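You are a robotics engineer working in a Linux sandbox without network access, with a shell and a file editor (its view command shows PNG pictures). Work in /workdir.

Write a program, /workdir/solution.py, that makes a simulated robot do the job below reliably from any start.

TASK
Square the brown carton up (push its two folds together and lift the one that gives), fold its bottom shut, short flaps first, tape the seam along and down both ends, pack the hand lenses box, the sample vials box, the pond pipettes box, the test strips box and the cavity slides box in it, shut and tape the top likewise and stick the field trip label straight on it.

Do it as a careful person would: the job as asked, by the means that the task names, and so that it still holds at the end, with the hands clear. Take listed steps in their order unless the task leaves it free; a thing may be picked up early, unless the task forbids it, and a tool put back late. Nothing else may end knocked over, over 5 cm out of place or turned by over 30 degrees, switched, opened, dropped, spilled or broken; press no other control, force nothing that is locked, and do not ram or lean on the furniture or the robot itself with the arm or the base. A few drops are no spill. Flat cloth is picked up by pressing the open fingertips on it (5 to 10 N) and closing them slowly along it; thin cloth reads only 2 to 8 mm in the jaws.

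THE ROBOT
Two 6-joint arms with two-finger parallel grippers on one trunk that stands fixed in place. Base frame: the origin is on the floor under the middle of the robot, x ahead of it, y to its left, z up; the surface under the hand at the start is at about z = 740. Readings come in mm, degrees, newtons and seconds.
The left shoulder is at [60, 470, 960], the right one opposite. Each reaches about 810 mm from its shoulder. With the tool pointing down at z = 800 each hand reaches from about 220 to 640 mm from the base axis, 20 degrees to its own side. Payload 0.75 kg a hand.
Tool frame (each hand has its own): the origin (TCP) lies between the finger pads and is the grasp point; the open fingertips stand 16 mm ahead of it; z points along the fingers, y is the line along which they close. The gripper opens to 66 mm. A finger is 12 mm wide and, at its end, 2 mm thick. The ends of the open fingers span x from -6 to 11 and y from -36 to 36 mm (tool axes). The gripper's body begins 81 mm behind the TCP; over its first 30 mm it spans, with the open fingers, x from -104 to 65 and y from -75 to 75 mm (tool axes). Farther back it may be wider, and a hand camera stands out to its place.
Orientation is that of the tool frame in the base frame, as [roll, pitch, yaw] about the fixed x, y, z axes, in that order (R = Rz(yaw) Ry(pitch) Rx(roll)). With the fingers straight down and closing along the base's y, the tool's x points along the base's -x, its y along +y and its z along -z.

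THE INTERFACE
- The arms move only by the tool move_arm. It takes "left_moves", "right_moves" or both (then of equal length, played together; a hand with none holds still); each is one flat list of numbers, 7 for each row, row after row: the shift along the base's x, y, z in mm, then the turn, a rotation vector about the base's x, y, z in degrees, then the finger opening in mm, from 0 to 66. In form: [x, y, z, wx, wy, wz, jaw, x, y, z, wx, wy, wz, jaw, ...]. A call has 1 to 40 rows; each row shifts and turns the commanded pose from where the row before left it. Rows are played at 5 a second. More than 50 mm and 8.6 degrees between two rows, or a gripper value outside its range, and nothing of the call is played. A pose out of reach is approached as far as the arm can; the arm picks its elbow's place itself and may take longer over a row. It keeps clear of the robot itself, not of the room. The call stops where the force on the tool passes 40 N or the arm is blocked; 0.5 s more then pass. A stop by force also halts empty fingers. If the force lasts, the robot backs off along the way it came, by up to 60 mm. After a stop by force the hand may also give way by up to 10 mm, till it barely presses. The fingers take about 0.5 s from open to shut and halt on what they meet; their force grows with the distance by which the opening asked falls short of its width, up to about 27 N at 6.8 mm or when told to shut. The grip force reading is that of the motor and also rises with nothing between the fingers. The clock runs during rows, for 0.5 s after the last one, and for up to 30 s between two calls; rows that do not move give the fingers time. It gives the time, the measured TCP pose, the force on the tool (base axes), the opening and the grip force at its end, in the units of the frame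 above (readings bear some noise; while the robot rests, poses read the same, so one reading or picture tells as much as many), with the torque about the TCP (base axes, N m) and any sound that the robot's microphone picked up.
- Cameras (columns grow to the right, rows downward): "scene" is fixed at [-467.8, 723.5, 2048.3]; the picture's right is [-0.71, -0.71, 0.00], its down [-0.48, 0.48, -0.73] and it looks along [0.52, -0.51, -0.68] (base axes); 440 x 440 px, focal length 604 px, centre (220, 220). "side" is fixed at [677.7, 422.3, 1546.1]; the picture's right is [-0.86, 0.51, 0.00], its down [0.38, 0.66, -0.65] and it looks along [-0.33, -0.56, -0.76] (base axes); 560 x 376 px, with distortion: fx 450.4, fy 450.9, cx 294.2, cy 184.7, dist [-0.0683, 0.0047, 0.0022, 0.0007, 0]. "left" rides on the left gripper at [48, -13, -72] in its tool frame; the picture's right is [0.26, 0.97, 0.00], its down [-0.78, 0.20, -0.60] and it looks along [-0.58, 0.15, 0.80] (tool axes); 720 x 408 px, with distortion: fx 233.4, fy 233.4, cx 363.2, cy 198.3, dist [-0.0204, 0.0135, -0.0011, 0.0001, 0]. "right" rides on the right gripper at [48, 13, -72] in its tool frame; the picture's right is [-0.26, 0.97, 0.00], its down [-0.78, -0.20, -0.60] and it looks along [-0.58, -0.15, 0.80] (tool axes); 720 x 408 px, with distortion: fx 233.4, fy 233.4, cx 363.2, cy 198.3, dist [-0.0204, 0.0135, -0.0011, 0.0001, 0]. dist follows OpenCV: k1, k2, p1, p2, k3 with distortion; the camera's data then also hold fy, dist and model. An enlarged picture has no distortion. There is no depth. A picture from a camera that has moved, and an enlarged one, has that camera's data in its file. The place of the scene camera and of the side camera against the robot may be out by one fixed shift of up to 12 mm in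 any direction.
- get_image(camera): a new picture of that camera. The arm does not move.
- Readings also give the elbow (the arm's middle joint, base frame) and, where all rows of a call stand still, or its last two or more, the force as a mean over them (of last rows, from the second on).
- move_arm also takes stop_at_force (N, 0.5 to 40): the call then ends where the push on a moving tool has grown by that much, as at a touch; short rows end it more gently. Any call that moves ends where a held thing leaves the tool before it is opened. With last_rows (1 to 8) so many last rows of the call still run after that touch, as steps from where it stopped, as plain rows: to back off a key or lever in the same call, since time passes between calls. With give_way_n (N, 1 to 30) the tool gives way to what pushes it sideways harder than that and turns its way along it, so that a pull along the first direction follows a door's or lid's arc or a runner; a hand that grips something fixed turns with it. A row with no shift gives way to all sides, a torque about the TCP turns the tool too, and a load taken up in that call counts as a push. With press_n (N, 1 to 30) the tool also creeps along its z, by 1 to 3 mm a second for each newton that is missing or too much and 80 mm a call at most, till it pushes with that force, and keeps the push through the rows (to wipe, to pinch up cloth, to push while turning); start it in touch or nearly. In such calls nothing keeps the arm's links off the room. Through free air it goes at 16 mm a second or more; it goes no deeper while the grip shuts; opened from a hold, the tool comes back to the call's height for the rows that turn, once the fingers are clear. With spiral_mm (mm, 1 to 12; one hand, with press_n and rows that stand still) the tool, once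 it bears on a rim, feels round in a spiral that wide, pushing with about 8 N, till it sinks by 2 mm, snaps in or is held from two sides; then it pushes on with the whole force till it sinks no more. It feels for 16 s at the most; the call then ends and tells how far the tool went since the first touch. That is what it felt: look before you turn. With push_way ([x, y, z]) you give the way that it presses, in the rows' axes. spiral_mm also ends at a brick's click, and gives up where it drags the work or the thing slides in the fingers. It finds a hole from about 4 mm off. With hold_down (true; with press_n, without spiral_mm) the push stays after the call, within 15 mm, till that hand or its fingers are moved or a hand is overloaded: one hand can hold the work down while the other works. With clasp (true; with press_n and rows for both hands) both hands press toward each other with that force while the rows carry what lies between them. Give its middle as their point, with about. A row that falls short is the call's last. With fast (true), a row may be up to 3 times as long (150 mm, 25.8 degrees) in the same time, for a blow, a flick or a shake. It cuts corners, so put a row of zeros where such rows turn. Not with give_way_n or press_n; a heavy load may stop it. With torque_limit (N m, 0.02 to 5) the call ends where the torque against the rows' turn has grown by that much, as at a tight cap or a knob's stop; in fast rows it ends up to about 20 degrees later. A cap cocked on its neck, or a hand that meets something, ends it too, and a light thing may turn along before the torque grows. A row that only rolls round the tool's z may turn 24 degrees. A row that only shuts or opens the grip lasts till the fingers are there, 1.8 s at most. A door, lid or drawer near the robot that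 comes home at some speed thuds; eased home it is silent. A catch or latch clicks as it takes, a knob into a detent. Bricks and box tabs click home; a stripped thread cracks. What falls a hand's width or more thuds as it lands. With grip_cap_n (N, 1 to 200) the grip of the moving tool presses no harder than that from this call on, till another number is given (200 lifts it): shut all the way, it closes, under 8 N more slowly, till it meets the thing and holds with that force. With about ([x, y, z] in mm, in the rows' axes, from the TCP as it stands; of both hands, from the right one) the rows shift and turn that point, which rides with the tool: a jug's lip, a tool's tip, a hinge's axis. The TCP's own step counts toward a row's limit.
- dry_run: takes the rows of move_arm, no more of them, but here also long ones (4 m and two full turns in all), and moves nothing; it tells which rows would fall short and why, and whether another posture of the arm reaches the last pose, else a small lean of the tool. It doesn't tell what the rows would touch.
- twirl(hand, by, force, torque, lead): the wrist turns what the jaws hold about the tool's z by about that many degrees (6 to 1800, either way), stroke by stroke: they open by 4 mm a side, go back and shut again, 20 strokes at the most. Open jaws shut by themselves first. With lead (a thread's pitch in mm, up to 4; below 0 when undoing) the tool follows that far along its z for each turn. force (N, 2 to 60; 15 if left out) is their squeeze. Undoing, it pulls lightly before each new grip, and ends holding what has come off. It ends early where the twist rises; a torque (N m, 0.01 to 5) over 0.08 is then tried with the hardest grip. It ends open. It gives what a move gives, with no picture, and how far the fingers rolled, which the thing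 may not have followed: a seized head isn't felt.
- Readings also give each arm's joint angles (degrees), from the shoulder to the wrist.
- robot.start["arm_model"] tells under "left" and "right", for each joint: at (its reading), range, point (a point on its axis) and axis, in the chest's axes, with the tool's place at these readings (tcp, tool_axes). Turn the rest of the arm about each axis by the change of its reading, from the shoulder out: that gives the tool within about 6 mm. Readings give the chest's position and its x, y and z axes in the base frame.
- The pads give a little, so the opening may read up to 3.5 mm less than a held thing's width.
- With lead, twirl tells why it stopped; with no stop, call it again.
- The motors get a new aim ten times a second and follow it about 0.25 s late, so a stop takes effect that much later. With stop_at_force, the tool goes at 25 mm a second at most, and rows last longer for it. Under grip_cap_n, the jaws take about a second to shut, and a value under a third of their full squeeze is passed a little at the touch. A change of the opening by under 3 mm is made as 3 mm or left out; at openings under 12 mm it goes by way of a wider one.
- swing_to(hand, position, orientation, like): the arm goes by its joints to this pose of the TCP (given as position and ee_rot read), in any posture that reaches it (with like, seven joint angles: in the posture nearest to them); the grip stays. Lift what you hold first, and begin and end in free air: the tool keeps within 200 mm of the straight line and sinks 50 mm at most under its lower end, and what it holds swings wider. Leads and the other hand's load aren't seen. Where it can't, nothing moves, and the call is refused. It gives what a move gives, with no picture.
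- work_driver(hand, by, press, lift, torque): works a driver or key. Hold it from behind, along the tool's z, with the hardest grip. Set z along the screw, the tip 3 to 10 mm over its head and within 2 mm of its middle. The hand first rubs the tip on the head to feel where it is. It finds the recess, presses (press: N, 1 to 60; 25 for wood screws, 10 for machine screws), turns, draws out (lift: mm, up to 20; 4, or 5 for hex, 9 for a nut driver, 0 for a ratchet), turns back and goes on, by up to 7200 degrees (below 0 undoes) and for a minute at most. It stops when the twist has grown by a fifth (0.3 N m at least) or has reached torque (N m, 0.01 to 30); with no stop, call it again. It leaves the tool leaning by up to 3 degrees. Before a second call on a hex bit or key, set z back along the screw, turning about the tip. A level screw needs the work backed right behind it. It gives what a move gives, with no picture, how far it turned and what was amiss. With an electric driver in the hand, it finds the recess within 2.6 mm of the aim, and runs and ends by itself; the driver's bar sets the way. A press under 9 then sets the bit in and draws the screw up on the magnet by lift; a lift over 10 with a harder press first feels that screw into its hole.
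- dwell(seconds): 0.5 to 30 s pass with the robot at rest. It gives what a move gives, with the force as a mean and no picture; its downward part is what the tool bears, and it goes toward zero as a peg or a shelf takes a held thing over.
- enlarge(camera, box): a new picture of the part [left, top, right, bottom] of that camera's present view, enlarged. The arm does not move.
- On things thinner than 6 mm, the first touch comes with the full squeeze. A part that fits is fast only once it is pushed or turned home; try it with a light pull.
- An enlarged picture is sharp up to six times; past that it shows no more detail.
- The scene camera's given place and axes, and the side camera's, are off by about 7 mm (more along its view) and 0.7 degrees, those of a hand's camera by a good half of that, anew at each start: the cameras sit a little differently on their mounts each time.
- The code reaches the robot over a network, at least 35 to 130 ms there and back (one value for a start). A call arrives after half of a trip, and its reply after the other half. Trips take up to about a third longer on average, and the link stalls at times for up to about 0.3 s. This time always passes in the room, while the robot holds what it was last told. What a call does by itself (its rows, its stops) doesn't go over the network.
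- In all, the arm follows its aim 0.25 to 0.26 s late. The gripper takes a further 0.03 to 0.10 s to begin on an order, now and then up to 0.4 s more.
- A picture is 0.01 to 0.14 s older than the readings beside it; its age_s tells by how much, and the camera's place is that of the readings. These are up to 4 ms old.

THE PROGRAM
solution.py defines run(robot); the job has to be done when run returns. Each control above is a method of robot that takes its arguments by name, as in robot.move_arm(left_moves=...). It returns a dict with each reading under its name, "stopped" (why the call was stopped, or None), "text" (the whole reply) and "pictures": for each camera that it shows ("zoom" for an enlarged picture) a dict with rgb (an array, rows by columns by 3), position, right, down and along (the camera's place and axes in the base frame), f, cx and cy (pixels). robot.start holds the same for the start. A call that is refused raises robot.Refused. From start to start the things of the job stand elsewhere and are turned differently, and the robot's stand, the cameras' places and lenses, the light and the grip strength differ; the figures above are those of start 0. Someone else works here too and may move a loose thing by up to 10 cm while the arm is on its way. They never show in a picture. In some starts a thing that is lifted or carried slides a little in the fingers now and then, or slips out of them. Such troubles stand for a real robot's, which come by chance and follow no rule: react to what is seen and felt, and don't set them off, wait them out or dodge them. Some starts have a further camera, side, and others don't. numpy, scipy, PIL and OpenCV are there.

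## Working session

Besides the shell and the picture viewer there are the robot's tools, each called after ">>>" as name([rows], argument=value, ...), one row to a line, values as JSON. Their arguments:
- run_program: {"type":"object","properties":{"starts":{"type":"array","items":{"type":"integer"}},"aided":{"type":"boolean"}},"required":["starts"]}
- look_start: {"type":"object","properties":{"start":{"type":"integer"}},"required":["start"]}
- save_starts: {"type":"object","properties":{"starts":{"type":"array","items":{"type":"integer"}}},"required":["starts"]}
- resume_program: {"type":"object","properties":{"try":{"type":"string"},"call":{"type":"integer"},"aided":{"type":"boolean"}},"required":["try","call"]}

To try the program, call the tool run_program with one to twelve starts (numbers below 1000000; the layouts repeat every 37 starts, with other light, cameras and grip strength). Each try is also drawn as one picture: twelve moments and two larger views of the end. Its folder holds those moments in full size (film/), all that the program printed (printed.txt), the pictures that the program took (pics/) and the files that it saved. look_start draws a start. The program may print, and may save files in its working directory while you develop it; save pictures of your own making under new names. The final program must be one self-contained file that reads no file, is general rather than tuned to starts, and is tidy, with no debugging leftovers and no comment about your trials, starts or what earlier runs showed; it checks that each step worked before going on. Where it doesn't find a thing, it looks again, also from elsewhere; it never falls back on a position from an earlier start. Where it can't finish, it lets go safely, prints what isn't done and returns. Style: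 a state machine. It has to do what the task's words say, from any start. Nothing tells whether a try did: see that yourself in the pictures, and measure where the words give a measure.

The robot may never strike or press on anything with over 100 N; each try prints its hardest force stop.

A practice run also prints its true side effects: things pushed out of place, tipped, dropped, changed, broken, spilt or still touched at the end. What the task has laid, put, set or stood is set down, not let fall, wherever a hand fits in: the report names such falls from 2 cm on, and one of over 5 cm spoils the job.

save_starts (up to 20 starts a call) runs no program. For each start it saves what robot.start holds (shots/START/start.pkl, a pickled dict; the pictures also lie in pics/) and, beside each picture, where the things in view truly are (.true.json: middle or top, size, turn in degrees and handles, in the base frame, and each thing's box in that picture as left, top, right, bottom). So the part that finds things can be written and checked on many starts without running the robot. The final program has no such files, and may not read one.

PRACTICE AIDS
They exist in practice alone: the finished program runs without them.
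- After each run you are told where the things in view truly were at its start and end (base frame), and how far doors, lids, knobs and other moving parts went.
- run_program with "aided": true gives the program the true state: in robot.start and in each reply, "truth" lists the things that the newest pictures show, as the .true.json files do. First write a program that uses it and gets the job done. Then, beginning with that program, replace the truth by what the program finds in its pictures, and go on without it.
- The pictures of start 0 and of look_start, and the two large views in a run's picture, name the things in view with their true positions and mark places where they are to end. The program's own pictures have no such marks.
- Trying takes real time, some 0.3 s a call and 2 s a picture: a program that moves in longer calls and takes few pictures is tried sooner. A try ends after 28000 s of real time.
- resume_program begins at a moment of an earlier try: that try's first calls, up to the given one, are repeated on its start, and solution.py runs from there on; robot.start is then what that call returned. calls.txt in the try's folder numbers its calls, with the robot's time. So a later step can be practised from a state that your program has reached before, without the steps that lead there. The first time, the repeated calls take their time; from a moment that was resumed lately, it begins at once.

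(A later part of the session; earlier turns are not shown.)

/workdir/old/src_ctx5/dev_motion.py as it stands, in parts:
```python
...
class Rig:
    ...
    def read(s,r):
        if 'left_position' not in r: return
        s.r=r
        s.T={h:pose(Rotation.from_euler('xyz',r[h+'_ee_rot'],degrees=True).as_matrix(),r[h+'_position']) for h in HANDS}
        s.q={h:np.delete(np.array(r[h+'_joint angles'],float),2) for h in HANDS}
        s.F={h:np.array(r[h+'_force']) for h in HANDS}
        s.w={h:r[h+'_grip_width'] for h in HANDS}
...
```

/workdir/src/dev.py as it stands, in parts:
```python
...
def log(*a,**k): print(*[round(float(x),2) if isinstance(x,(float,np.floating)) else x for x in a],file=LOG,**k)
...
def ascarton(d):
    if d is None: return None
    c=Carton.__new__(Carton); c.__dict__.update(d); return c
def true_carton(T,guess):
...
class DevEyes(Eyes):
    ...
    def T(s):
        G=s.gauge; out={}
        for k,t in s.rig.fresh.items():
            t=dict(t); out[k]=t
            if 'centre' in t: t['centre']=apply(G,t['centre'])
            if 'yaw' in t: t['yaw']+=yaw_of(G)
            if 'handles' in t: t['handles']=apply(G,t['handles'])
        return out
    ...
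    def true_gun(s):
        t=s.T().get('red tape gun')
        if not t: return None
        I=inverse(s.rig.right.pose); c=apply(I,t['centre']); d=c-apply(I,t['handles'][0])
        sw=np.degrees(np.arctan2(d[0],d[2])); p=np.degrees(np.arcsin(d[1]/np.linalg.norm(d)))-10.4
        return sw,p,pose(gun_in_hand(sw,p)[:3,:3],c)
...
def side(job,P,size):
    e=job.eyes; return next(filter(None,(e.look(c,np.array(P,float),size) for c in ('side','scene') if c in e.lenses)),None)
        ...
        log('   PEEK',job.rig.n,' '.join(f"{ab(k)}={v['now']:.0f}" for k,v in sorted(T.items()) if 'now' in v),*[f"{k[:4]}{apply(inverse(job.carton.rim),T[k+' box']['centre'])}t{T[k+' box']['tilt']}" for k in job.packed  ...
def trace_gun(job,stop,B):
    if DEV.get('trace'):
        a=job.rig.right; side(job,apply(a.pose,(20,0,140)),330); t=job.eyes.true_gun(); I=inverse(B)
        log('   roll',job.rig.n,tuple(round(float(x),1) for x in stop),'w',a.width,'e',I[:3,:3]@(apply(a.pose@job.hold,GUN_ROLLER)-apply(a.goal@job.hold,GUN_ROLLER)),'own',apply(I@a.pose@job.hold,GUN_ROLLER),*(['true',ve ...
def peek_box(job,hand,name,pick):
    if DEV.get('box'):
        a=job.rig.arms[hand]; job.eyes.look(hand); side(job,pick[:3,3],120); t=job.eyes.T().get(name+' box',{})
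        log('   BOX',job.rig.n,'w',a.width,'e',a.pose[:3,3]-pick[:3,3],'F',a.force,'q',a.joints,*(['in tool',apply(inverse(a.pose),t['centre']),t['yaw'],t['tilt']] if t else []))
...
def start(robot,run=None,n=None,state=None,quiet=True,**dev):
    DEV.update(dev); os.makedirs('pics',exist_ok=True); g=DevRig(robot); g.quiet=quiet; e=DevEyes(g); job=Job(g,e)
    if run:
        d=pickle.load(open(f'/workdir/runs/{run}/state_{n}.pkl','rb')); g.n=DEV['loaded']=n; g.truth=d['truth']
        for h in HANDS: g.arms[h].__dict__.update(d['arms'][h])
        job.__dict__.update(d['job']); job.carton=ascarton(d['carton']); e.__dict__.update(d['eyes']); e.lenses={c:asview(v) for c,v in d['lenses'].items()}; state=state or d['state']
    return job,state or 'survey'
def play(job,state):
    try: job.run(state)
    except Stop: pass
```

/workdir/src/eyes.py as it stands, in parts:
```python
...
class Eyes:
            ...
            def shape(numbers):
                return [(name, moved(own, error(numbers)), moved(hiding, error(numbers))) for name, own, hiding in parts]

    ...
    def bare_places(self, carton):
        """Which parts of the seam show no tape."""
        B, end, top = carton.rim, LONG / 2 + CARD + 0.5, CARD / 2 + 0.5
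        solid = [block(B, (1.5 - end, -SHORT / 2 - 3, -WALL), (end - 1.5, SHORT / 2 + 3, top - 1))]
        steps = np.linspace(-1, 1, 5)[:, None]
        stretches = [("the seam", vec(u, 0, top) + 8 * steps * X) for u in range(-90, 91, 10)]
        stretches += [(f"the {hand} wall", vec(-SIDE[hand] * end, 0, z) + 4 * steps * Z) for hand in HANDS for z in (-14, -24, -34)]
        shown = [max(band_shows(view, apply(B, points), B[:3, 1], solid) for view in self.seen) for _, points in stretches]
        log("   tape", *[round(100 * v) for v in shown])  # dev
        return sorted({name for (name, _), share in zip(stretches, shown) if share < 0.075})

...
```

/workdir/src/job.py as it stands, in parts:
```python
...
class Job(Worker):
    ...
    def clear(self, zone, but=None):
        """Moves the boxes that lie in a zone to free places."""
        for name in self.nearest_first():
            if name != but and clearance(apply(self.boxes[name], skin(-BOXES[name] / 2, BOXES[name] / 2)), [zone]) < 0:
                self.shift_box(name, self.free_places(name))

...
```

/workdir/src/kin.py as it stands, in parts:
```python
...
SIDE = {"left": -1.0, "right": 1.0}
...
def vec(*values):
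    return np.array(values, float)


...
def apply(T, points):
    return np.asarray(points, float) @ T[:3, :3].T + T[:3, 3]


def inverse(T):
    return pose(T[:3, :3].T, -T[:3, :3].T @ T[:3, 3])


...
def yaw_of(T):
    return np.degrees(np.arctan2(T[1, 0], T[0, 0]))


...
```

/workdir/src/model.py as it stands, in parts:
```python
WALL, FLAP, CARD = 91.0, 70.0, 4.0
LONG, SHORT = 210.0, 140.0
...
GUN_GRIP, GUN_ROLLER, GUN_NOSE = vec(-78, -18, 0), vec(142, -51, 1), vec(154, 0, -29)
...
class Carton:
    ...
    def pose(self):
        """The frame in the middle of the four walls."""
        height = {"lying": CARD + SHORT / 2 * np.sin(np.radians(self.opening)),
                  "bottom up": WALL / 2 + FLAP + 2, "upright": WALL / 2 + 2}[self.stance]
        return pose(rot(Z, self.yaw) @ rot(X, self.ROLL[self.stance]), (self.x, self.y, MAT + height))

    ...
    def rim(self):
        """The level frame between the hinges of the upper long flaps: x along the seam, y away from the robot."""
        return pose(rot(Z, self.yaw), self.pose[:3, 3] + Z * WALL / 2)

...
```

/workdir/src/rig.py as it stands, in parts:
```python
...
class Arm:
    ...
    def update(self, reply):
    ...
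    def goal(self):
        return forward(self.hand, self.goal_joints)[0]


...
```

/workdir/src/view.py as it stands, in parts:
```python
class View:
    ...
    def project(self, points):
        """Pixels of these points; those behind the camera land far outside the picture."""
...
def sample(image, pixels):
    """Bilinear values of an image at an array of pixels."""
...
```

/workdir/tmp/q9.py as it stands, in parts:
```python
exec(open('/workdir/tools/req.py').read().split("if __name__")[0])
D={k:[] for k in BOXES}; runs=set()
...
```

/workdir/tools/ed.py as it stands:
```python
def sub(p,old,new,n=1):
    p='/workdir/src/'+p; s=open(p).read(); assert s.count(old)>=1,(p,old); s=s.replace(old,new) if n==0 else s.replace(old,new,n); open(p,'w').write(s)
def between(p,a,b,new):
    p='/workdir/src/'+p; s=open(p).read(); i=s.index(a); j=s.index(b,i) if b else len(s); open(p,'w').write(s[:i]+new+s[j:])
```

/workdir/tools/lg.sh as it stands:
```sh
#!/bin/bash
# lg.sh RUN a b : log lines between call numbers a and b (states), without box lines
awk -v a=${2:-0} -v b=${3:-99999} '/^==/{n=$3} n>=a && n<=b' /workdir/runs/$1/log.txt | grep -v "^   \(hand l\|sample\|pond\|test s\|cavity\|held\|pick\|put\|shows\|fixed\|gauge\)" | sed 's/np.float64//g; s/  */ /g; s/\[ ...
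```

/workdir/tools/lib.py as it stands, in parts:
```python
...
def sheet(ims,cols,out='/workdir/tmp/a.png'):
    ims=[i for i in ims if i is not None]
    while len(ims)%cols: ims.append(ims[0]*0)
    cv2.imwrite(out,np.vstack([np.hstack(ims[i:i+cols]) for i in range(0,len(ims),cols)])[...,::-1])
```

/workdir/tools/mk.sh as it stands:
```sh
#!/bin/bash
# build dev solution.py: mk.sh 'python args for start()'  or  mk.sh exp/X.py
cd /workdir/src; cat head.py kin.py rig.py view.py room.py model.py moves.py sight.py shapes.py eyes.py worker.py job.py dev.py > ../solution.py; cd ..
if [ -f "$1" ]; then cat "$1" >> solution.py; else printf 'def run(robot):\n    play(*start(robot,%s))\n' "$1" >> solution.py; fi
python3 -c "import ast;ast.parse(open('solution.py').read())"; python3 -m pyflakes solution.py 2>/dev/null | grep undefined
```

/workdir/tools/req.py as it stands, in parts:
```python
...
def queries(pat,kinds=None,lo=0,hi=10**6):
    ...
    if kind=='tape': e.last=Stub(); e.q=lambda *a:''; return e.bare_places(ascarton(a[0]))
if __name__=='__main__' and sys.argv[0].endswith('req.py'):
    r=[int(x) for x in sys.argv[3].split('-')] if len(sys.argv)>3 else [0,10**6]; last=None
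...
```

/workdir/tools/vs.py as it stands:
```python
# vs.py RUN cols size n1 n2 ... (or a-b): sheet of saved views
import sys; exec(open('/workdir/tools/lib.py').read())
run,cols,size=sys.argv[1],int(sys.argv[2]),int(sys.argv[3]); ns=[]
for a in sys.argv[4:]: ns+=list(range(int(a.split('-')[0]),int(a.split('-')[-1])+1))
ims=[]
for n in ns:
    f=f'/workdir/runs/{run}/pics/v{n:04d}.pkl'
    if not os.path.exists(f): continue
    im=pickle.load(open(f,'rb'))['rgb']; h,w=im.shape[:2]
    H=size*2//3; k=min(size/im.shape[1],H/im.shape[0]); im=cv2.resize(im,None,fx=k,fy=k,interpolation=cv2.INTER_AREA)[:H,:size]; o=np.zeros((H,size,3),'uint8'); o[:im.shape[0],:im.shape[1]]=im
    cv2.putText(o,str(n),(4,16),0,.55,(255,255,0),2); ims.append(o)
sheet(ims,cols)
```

```bash
cd /workdir && for r in 089_start8 09*_start8 09[5-7]_start11 098_start24 098_start30; do for d in runs/$r; do [ -f $d/log.txt ] && awk -v d=$d '/^== /{on=($2=="tape_seam"||$2=="put_gun_back"); if($2=="tape_seam") printf "\n%s %s:",d,$3} on&&/ C #/&&!s{printf " %s",$7} on&&/heard=/{n=$1; sub(/.*heard=/,""); gsub(/rip/,"r"); gsub(/, /,""); printf " %s:%s",n,$0}' $d/log.txt; done; done; echo
```

```text
runs/089_start8 440:
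runs/097_start11 804: up 815:r 817:r 819:rr 822:rrrrr up 834:r 838:snap
runs/098_start24 232: bo 243:r 244:r 245:r 247:snaprrrr bo 257:r 259:snap
runs/098_start24 419: bo 430:r 431:r 432:r 434:snaprrr NONE 444:r 445:r 446:snap
runs/098_start24 826: up 836:r 837:r 839:r 840:snaprrrr NONE 850:r 851:r 852:snaprsnap
runs/098_start30 231: bo 243:rr 244:r 246:rrrrr bo 256:r 258:snap
runs/098_start30 623: up 633:r 634:snapr 635:r 637:rrrrrr up 647:r 648:rsnapr 649:rrsnap
```

```bash
cd /workdir && python3 - <<'E'
exec(open('/workdir/tools/ed.py').read())
sub('dev.py',"        job.__dict__.update(d['job']); job.carton","        job.__dict__.update(d['job']); job.tries.clear(); job.carton")
between('dev.py',"def trace_gun","def peek_box",'''def trace_gun(job,stop,B):
    if DEV.get('trace'):
        a=job.rig.right; side(job,B[:3,3],700); c,res=true_carton(job.eyes.T(),job.carton); side(job,apply(a.pose,(20,0,140)),330); t=job.eyes.true_gun(); I=inverse(c.rim if c and res<6 else B)
        log('   roll',job.rig.n,*[round(float(x),1) for x in stop],'w',a.width,'e',I[:3,:3]@(apply(a.pose@job.hold,GUN_ROLLER)-apply(a.goal@job.hold,GUN_ROLLER)),*(['true',vec(*t[:2]),apply(I@a.pose@t[2],GUN_ROLLER)] if t else []),*(['C',vec(*apply(inverse(B),c.rim[:3,3])[:2],c.yaw-yaw_of(B),c.opening),'%.0f'%res] if c else []),*job.rig.sounds[DEV.get('heard',0):]); DEV['heard']=len(job.rig.sounds)
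''')
sub('eyes.py','vec(-SIDE[hand] * end, 0, z)','vec(SIDE[hand] * end, 0, z)')
E
tools/mk.sh "'101_start3',1213,halt=0,trace=2,stop='put_gun_back'"
```

```text
(no output)
```

>>> resume_program(try="101_start3", call=1213, aided=true)

```text
start 3: the program ran to its end; ended at 1725 s after 128 calls; force stops 1, the hardest at 53 N; side effects: pond gun is still touched; picture: runs/102_start3/film.png
truly, at the start (base frame, mm): brown carton middle [352.0, -262.0, 743.0], turned -100.0 degrees; hand lenses box middle [301.0, 65.0, 756.0], turned 169.0 degrees; brown carton inside top [313.0, -256.0, 815.0], turned -100.0 degrees; sample vials box middle [374.0, -25.0, 757.0], turned -18.0 degrees; pond pipettes box middle [400.0, 89.0, 754.0], turned -89.0 degrees; test strips box middle [520.0, 184.0, 753.0], turned 179.0 degrees; cavity slides box middle [500.0, 88.0, 751.0], turned 158.0 degrees; field trip label middle [635.0, -134.0, 815.0], turned -106.0 degrees; brown carton back top flap middle [408.0, -414.0, 752.0], turned to 0.0 degrees (shut 90.0, open 0.0); brown carton back wall middle [328.0, -400.0, 752.0], turned to 178.0 degrees (shut 90.0, open 0.0); brown carton front top flap middle [432.0, -276.0, 743.0], turned to 0.0 degrees (shut 90.0, open 0.0); brown carton right top flap middle [398.0, -448.0, 746.0], turned to -0.0 degrees (shut 90.0, open 0.0); brown carton left top flap middle [434.0, -241.0, 750.0], turned to 0.0 degrees (shut 90.0, open 0.0); brown carton right wall middle [322.0, -435.0, 746.0], turned to 2.0 degrees (shut 90.0, open 0.0); brown carton left wall middle [358.0, -228.0, 750.0], turned to 2.0 degrees (shut 90.0, open 0.0); brown carton back bottom flap middle [248.0, -386.0, 752.0], turned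 to 0.0 degrees (shut 90.0, open 0.0)
truly, at the end (base frame, mm): brown carton middle [400.0, -175.0, 789.0], turned -94.0 degrees; hand lenses box middle [326.0, -132.0, 764.0], turned 175.0 degrees; brown carton inside top [328.0, -170.0, 749.0], turned -94.0 degrees; sample vials box middle [321.0, -199.0, 765.0], turned 175.0 degrees; pond pipettes box middle [321.0, -163.0, 794.0], turned 177.0 degrees; field trip label middle [635.0, -134.0, 815.0], turned -106.0 degrees; brown carton left top flap middle [334.0, -100.0, 831.0], turned to 89.9 degrees (shut 90.0, open 0.0); brown carton left wall middle [335.0, -64.0, 789.0], turned to 88.7 degrees (shut 90.0, open 0.0); red tape gun middle [313.0, -350.0, 1005.0], turned 86.0 degrees; brown carton left bottom flap middle [334.0, -100.0, 747.0], turned to 89.7 degrees (shut 90.0, open 0.0); brown carton back top flap middle [292.0, -170.0, 834.0], turned to 90.2 degrees (shut 90.0, open 0.0); brown carton front top flap middle [364.0, -172.0, 834.0], turned to 90.2 degrees (shut 90.0, open 0.0); brown carton back wall middle [256.0, -167.0, 789.0], turned to 91.3 degrees (shut 90.0, open 0.0); brown carton back bottom flap middle [292.0, -170.0, 743.0], turned to 90.0 degrees (shut 90.0, open 0.0); brown carton front bottom flap middle [364.0, -172.0, 743.0], turned to 90.0 degrees (shut 90.0, open 0.0); brown carton right top flap middle [322.0, -242.0, 831.0], turned to 89.9 degrees (shut 90.0, open 0.0)
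truly, parts that move: brown carton back top flap turns from 90 (shut) to 0 (open) degrees: 0 at the start, -60.8 to 91.1 on the way, 90.2 at the end; brown carton back wall turns from 90 (shut) to 0 (open) degrees: 178 at the start, 45 to 178 on the way, 91.3 at the end; brown carton front top flap turns from 90 (shut) to 0 (open) degrees: 0 at the start, -99 to 90.3 on the way, 90.2 at the end; brown carton right top flap turns from 90 (shut) to 0 (open) degrees: -0 at the start, -78.7 to 105.3 on the way, 89.9 at the end; brown carton left top flap turns from 90 (shut) to 0 (open) degrees: 0 at the start, -54.9 to 109.6 on the way, 89.9 at the end; brown carton right wall turns from 90 (shut) to 0 (open) degrees: 2 at the start, 2 to 135 on the way, 88.8 at the end; brown carton left wall turns from 90 (shut) to 0 (open) degrees: 2 at the start, 2 to 135 on the way, 88.7 at the end; brown carton back bottom flap turns from 90 (shut) to 0 (open) degrees: 0 at the start, -8.4 to 90.3 on the way, 90 at the end
```

```bash
cd /workdir; tools/lg.sh $(ls runs | sort -V | tail -1) | head -34
```

```text
== tape_seam 1213 t0
 hang #1217 Rscsi 404 0.43 d0.5 [13.5 -0.6 0.4 2.5 6.6]
 C #1221 LRscsi 307 0.73 d0.9 up [332.7 -163.9 -92.3 89.8] [90 90 90 90] | err [-0.4 -1. 0.7 1. ] [90 90 90 90] 
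 roll 1224 -129.0 -46.0 83.0 w 21.6 e [4.7 -6.9 -6.4] C [-1. 0.3 -0.7 88.8] 1
 roll 1227 -121.0 -46.0 83.0 6.0 w 22.6 e [-9.4 -13.7 -4.3] C [-1. 0.3 -0.7 88.8] 1 rip snap rip
 roll 1230 -121.0 -40.0 82.3 6.0 w 22.6 e [-9.9 -14.5 -7.2] C [-1. 0.3 -0.7 88.8] 1
 roll 1233 -121.0 -34.0 81.6 6.0 w 22.6 e [-9.5 -12.8 -7. ] C [-1. 0.3 -0.7 88.8] 1
 roll 1236 -121.0 -28.0 80.9 6.0 w 22.6 e [-9.2 -14.1 -6.5] C [-1. 0.3 -0.7 88.8] 1 snap rip
 roll 1239 -121.0 -22.0 80.1 6.0 w 22.6 e [-9.3 -13. -7.5] C [-1. 0.3 -0.7 88.8] 1
 roll 1242 -121.0 -16.0 79.4 6.0 w 22.6 e [-9.6 -12.2 -7. ] C [-1. 0.3 -0.7 88.8] 1
 roll 1245 -121.0 -10.0 78.7 6.0 w 22.6 e [-9.2 -12.9 -7.6] C [-1. 0.3 -0.7 88.8] 1
 roll 1248 -121.0 -4.0 78.0 6.0 w 22.6 e [-9.1 -12.6 -7.5] C [-1. 0.3 -0.7 88.8] 1 rip
 roll 1251 -118.0 7.7 77.0 5.0 15.0 w 22.4 e [-8. -10.3 -3.3] C [-1. 0.3 -0.7 88.8] 1
 roll 1254 -113.0 11.7 77.0 4.0 30.0 w 22.2 e [0.1 -8.5 -6. ] C [-1. 0.3 -0.7 88.8] 1
 roll 1257 -108.0 15.7 76.0 4.0 45.0 w 21.8 e [-2.1 -7. -4.2] C [-1. 0.3 -0.7 88.8] 1
 roll 1260 -102.0 15.3 76.0 6.0 70.0 w 21.8 e [-4.2 -7. -0.4] C [-1. 0.3 -0.7 88.8] 1
 roll 1263 -94.0 14.0 75.0 9.0 85.0 w 21.8 e [-5.3 -4.6 4.5] C [-1. 0.3 -0.7 88.8] 1 rip
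 roll 1266 -86.0 14.0 75.0 10.0 90.0 w 21.8 e [-6.7 -4. 4.9] C [-1. 0.3 -0.7 88.8] 1
 hang #1270 Rscsi 319 0.53 d0.5 [13.8 1.6 0.5 2.4 6.2] | true [13.8 1.5] roller err [-0.8 -0.2 -1.2]
 C #1274 LRscsi 303 0.66 d0.7 up [335.4 -165.8 -91. 89.1] [90 90 90 90] | err [-0.1 -0.7 0.7 0.3] [90 90 90 90] 
 roll 1277 -40.0 14.0 58.0 10.0 90.0 w 21.6 e [-6.3 -3. 7.7] true [13.9 1.6] [-40.1 -7.7 13.3] C [-0.5 0.3 -0.7 88.8] 1 rip rip
 roll 1280 30.0 14.0 36.0 9.0 90.0 w 22.6 e [-7.7 -2.6 3.6] true [14.5 7.2] [23.6 -8.9 14.5] C [-0.2 0.3 -0.6 88.7] 1 rip rip
 roll 1283 85.0 14.0 14.0 8.0 90.0 w 22.6 e [-3.9 -6.7 1.7] true [14.5 6.5] [82.2 -11.8 12.4] C [0.1 0.3 -0.7 88.7] 1 rip rip
 hang #1289 LRscsi 299 0.59 d0.6 [14.6 6.2 0.5 0.2 5.7] | true [14.4 6.6] roller err [-1.1 0.1 -2.4]
 C #1293 LRscsi 348 0.71 d0.9 up [335.2 -164.5 -91.1 89.7] [90 90 90 90] | err [-0.3 1.4 0.7 1. ] [90 90 90 90] 
 roll 1297 98.0 14.0 13.0 7.0 90.0 w 22.6 e [-5.1 -7.3 0.9] true [14. 6.5] [90.2 -6.3 12.1] C [1.5 0.5 -0.6 88.7] 1 rip
 roll 1300 106.0 14.0 12.0 4.0 90.0 w 21.6 e [-3.1 -4.3 -2.8] true [14.4 2.3] [97.4 -3.2 12.8] C [1.5 0.5 -0.6 88.7] 1
 roll 1303 118.0 9.0 12.0 2.5 90.0 w 21.6 e [1.2 -3.9 -4.5] true [13.9 1. ] [112.4 -0.7 7.9] C [1.5 0.5 -0.6 88.7] 1
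 roll 1306 127.0 0.0 12.0 w 21.6 e [0. -6.5 -6.8] true [14.2 0.3] [117.9 -3.6 3.6] C [1.5 0.5 -0.6 88.7] 1
 roll 1309 127.0 -16.0 12.0 w 21.6 e [2.2 -2.9 -5.8] true [14.4 -0.4] [120.7 -1.4 -13.8] C [1.5 0.5 -0.6 88.7] 1
 roll 1312 121.0 -20.0 14.0 7.0 180.0 w 22.8 e [11. 5.7 -10.9] true [14.1 -5.9] [120.2 -0.8 -27.1] C [0.1 3.9 -2.2 88.7] 2 rip
 roll 1315 121.0 -26.0 16.0 7.0 180.0 w 22.8 e [11.6 7.2 -8.7] true [14.2 -5.6] [119.5 0.7 -29.9] C [0.4 4.1 -2.3 88.7] 1
 roll 1318 121.0 -32.0 18.0 7.0 180.0 w 22.8 e [12.1 7.9 -8. ] true [13.7 -5.8] [120.4 3.3 -34.8] C [0.4 4.1 -2.3 88.7] 1
 roll 1321 121.0 -38.0 20.0 7.0 180.0 w 22.8 e [12.6 8. -7.9] true [13.8 -5.6] [119.4 3.6 -40.5] C [0.4 4.1 -2.5 88.7] 1 rip
```

```bash
cd /workdir; tools/lg.sh 102_start3 | tail -9; python3 tools/vs.py 102_start3 5 256 1224 1227 1230 1233 1236 1239 1242 1248 1251 1254 1257 1260 1266 1272 1273 1312 1330 1336 1339 1340 1341
```

```text
 roll 1318 121.0 -32.0 18.0 7.0 180.0 w 22.8 e [12.1 7.9 -8. ] true [13.7 -5.8] [120.4 3.3 -34.8] C [0.4 4.1 -2.3 88.7] 1
 roll 1321 121.0 -38.0 20.0 7.0 180.0 w 22.8 e [12.6 8. -7.9] true [13.8 -5.6] [119.4 3.6 -40.5] C [0.4 4.1 -2.5 88.7] 1 rip
 roll 1324 121.0 -44.0 22.0 7.0 180.0 w 22.8 e [12.9 7.7 -8.1] true [14.3 -5.9] [120.7 1.9 -47.4] C [0.4 4.1 -2.5 88.7] 1 snap rip
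 roll 1327 121.0 -50.0 24.0 7.0 180.0 w 22.8 e [13.5 9.2 -8.2] true [14.4 -5.6] [119.7 2.6 -52.8] C [0.5 4.4 -2.5 88.7] 1
 roll 1330 121.0 -52.0 35.0 6.0 180.0 w 22.8 e [13.1 6.6 -8. ] true [14.5 -5.9] [120.6 3.5 -54.6] C [0.6 5. -2.5 88.7] 1 rip
 roll 1333 121.0 -52.0 45.0 5.5 180.0 w 22.8 e [14.2 1.5 -8. ] true [14.7 -5.8] [120.9 0.7 -52.5] C [0.6 5. -2.5 88.7] 1 rip
 roll 1336 121.0 -54.0 54.0 4.5 180.0 w 22.8 e [16.7 2. -7.8] true [14. -6.] [123.9 6.1 -55. ] C [0.6 5.1 -2.7 88.7] 1 rip snap
 roll 1339 123.0 -54.0 62.0 4.0 180.0 w 22.8 e [19.4 4.6 -3.9] true [14.5 -6. ] [128.7 7.4 -51.4] C [0.6 5.1 -2.7 88.7] 1
== put_gun_back 1341 t1725
```

View /workdir/tmp/a.png

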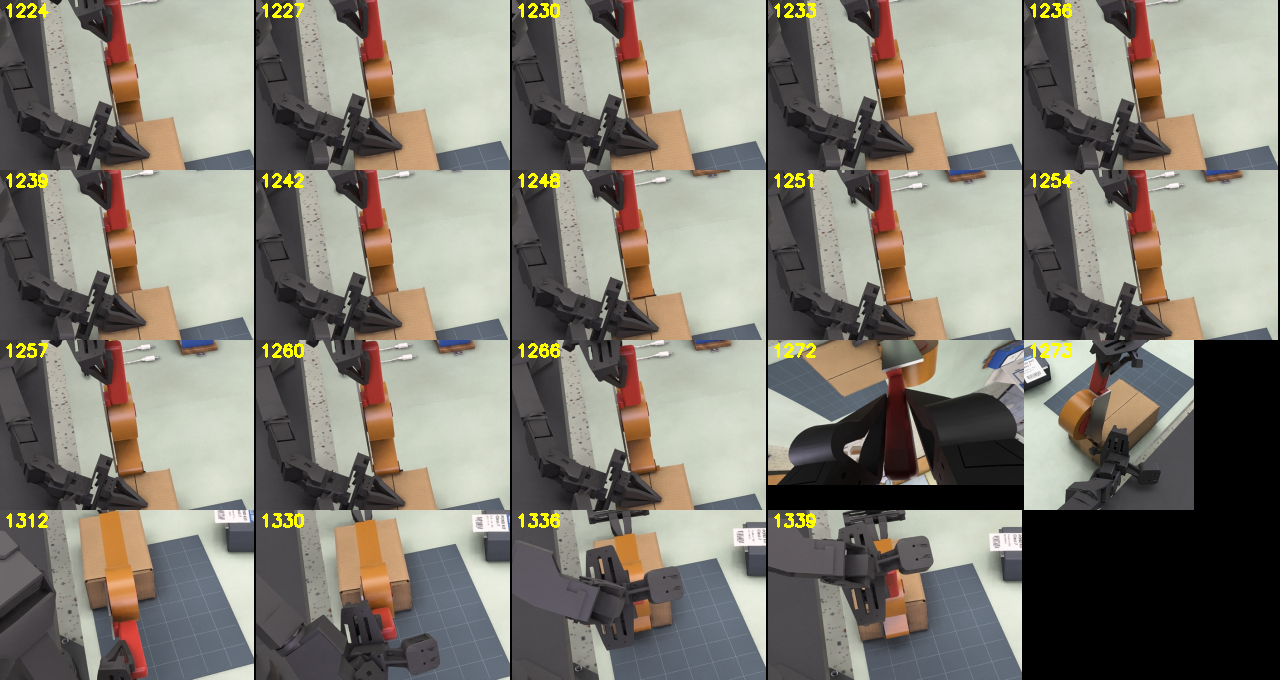

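```bash
cd /workdir && mkdir -p exp && cat > exp/t1.py <<'E'
_gos=gun_on_seam
def gun_on_seam(B,u,z,rake): return _gos(B@pose(None,(0,22,0)),u,z,rake)
def run(robot):
    job,state=start(robot,'101_start3',1213,halt=0,trace=1,stop='fetch_label')
    play(job,state)
E
tools/mk.sh exp/t1.py; cat > tools/tape2.py <<'E'
# tape2.py RUNGLOB : end walls, enlarged
exec(open('/workdir/tools/req.py').read().split("if __name__")[0])
ims=[]
for run,n,kind,a,e in queries(sys.argv[1],['tape']):
    c=ascarton(a[0]); B=c.rim; end=LONG/2+CARD+.5
    for cam,s in (('left',-1),('right',1)):
        v=[v for v in e.seen if v.cam==cam][-1]
        P=np.array([[(s*(end-max(z-2.5,0)),w,min(z,2.5)) for w in np.arange(-60,60,.4)] for z in np.arange(30,-98,-.4)])
        im=sample(v.rgb,v.project(apply(B,P.reshape(-1,3)))).reshape(*P.shape[:2],3).astype(float)
        im=np.clip((im/np.median(im[100:280,:20],axis=(0,1))-1)*250+150,0,255).astype('uint8').copy()
        for z in range(0,-91,-10): im[int((30-z)/.4),:8]=0
        cv2.putText(im,f'{run} {cam}',(10,12),0,.4,(0,0,0)); ims.append(im)
sheet(ims,4)
E
```

```text
(no output)
```

>>> resume_program(try="101_start3", call=1213, aided=true)

```text
start 3: the program ran to its end; ended at 1729 s after 75 calls; force stops 0; side effects: none; picture: runs/103_start3/film.png
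truly, at the start (base frame, mm): brown carton middle [352.0, -262.0, 743.0], turned -100.0 degrees; hand lenses box middle [301.0, 65.0, 756.0], turned 169.0 degrees; brown carton inside top [313.0, -256.0, 815.0], turned -100.0 degrees; sample vials box middle [374.0, -25.0, 757.0], turned -18.0 degrees; pond pipettes box middle [400.0, 89.0, 754.0], turned -89.0 degrees; test strips box middle [520.0, 184.0, 753.0], turned 179.0 degrees; cavity slides box middle [500.0, 88.0, 751.0], turned 158.0 degrees; field trip label middle [635.0, -134.0, 815.0], turned -106.0 degrees; brown carton back top flap middle [408.0, -414.0, 752.0], turned to 0.0 degrees (shut 90.0, open 0.0); brown carton back wall middle [328.0, -400.0, 752.0], turned to 178.0 degrees (shut 90.0, open 0.0); brown carton front top flap middle [432.0, -276.0, 743.0], turned to 0.0 degrees (shut 90.0, open 0.0); brown carton right top flap middle [398.0, -448.0, 746.0], turned to -0.0 degrees (shut 90.0, open 0.0); brown carton left top flap middle [434.0, -241.0, 750.0], turned to 0.0 degrees (shut 90.0, open 0.0); brown carton right wall middle [322.0, -435.0, 746.0], turned to 2.0 degrees (shut 90.0, open 0.0); brown carton left wall middle [358.0, -228.0, 750.0], turned to 2.0 degrees (shut 90.0, open 0.0); brown carton back bottom flap middle [248.0, -386.0, 752.0], turned to 0.0 degrees (shut 90.0, open 0.0)
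truly, at the end (base frame, mm): brown carton middle [399.0, -175.0, 789.0], turned -93.0 degrees; field trip label middle [635.0, -134.0, 815.0], turned -106.0 degrees; brown carton left wall middle [332.0, -66.0, 789.0], turned to 88.8 degrees (shut 90.0, open 0.0); brown carton left top flap middle [331.0, -102.0, 831.0], turned to 89.7 degrees (shut 90.0, open 0.0); brown carton right wall middle [322.0, -279.0, 789.0], turned to 88.8 degrees (shut 90.0, open 0.0); brown carton right top flap middle [323.0, -244.0, 831.0], turned to 89.7 degrees (shut 90.0, open 0.0); brown carton left bottom flap middle [331.0, -102.0, 747.0], turned to 89.7 degrees (shut 90.0, open 0.0); brown carton right bottom flap middle [323.0, -244.0, 747.0], turned to 89.7 degrees (shut 90.0, open 0.0); brown carton front top flap middle [363.0, -173.0, 835.0], turned to 89.9 degrees (shut 90.0, open 0.0); brown carton back top flap middle [291.0, -172.0, 835.0], turned to 89.8 degrees (shut 90.0, open 0.0); brown carton back wall middle [255.0, -170.0, 789.0], turned to 91.2 degrees (shut 90.0, open 0.0); brown carton front bottom flap middle [363.0, -173.0, 743.0], turned to 90.0 degrees (shut 90.0, open 0.0); red tape gun middle [495.0, -626.0, 769.0], turned 11.0 degrees; label feeder middle [667.0, -143.0, 777.0], turned -106.0 degrees
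truly, parts that move: brown carton back top flap turns from 90 (shut) to 0 (open) degrees: 0 at the start, 0 to 90.3 on the way, 89.8 at the end; brown carton back wall turns from 90 (shut) to 0 (open) degrees: 178 at the start, 91.2 to 178 on the way, 91.2 at the end; brown carton front top flap turns from 90 (shut) to 0 (open) degrees: 0 at the start, 0 to 89.9 on the way, 89.9 at the end; brown carton right top flap turns from 90 (shut) to 0 (open) degrees: -0 at the start, -0 to 90 on the way, 89.7 at the end; brown carton left top flap turns from 90 (shut) to 0 (open) degrees: 0 at the start, 0 to 90 on the way, 89.7 at the end; brown carton right wall turns from 90 (shut) to 0 (open) degrees: 2 at the start, 2 to 88.8 on the way, 88.8 at the end; brown carton left wall turns from 90 (shut) to 0 (open) degrees: 2 at the start, 2 to 88.8 on the way, 88.8 at the end; brown carton back bottom flap turns from 90 (shut) to 0 (open) degrees: 0 at the start, 0 to 0 on the way, 0 at the end
check_tape: the tape does not hold the left wall, the right wall
```

```bash
cd /workdir; R=$(ls runs | sort -V | tail -1); tools/lg.sh $R | head -34; python3 tools/tape2.py $R
```

```text
== tape_seam 1213 t0
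 hang #1217 Rscsi 299 0.42 d0.6 [12.8 -0.9 -0.1 1.5 5.9] | true [13.2 0.1] roller err [-2.8 -3.1 -1.7]
 C #1221 LRscsi 302 0.79 d0.9 up [332.1 -163.8 -93.1 89. ] [90 90 90 90] | err [-1.1 -0.9 -0.2 0.2] [90 90 90 90] 
 roll 1224 -129.0 -46.0 83.0 w 21.6 e [4.3 -6.9 -6.3] true [13.7 -0.2] [-129.6 13.5 -45.3] C [-0.9 1. 0.2 88.8] 1
 roll 1227 -121.0 -46.0 83.0 6.0 w 22.6 e [-11. -13.4 -4. ] true [15.1 6.7] [-122.1 12.3 -47.5] C [-0.9 1. 0.2 88.8] 1 rip snap rip
 roll 1230 -121.0 -4.0 78.0 6.0 w 22.6 e [-10.7 -15.6 -7.8] true [15.1 6.2] [-120.3 9.9 -8.3] C [-0.9 1. 0.2 88.8] 1 snap rip
 roll 1233 -86.0 14.0 75.0 10.0 90.0 w 22.0 e [-11.2 -12.3 4. ] true [13.7 3.8] [-108.8 2.4 12.2] C [-0.9 1. 0.2 88.8] 1 rip
 hang #1237 Rscsi 311 0.62 d0.6 [13.4 3.5 0.3 2.3 6. ] | true [13.7 4. ] roller err [-1.8 -2.2 -1.9]
 C #1241 LRscsi 279 0.68 d0.8 up [333.3 -167.8 -92.3 89.3] [90 90 90 90] | err [-0.9 -0.9 0.8 0.5] [88 90 90 90] 
 roll 1244 85.0 14.0 14.0 8.0 90.0 w 22.6 e [-4.4 -5.8 2.4] true [13.7 6.6] [81.2 11.8 12.5] C [-0.9 0.9 -0.8 88.8] 1 rip rip rip rip rip
 hang #1250 LRscsi 273 0.58 d0.6 [14.4 6.4 0.1 0.7 5.8] | true [13.6 7.2] roller err [0.7 -1.2 -3.1]
 C #1254 LRscsi 336 0.71 d1.0 up [333.3 -166.2 -92.8 89.1] [90 90 90 90] | err [-0.9 0.6 0.4 0.3] [90 90 90 90] 
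 roll 1258 127.0 -16.0 12.0 w 21.6 e [1.4 -4.1 -7.1] true [14. -0.2] [121. 20.1 -14.8] C [0.6 1. -0.4 88.8] 1 rip
 roll 1261 121.0 -20.0 14.0 7.0 180.0 w 22.8 e [13.4 7.8 -12.5] true [13.4 -5.6] [120.5 20.2 -28. ] C [1.3 4.9 0.1 88.8] 1
 roll 1264 121.0 -50.0 24.0 7.0 180.0 w 22.8 e [14.8 8.7 -8.2] true [13.6 -5.3] [120. 20.7 -51.9] C [1. 5.2 0.2 88.8] 1
 roll 1267 123.0 -54.0 62.0 4.0 180.0 w 22.8 e [21.6 4. -5.9] true [14.5 -6.1] [131.4 21.3 -53.5] C [-0.5 5.9 0.6 88.8] 1 snap
== put_gun_back 1269 t1700
 red tape gun #1277 LRscsi 340 0.63 d0.9 [510. -618.6 769. 12.1] | err [1.9 -1.3 0. 0.6] 
== check_tape 1277 t0
 C #1287 scsiLRscsi 825 0.76 d0.4 up [337. -168.3 -92.2 89. ] [90 87 90 80] | err [0.9 -2.7 0.1 0.2] [90 90 90 90] 
 tape 81 79 79 76 75 73 72 72 71 71 71 71 64 65 66 67 68 68 59 36 5 15 2 0 64
!! TROUBLE check_tape 1287 the tape does not hold the left wall, the right wall
 PEEK 1288 Bt=90 Bw=91 Fb=90 Ft=90 Lb=90 Lt=90 Lw=89 Rb=90 Rt=90 Rw=89
```

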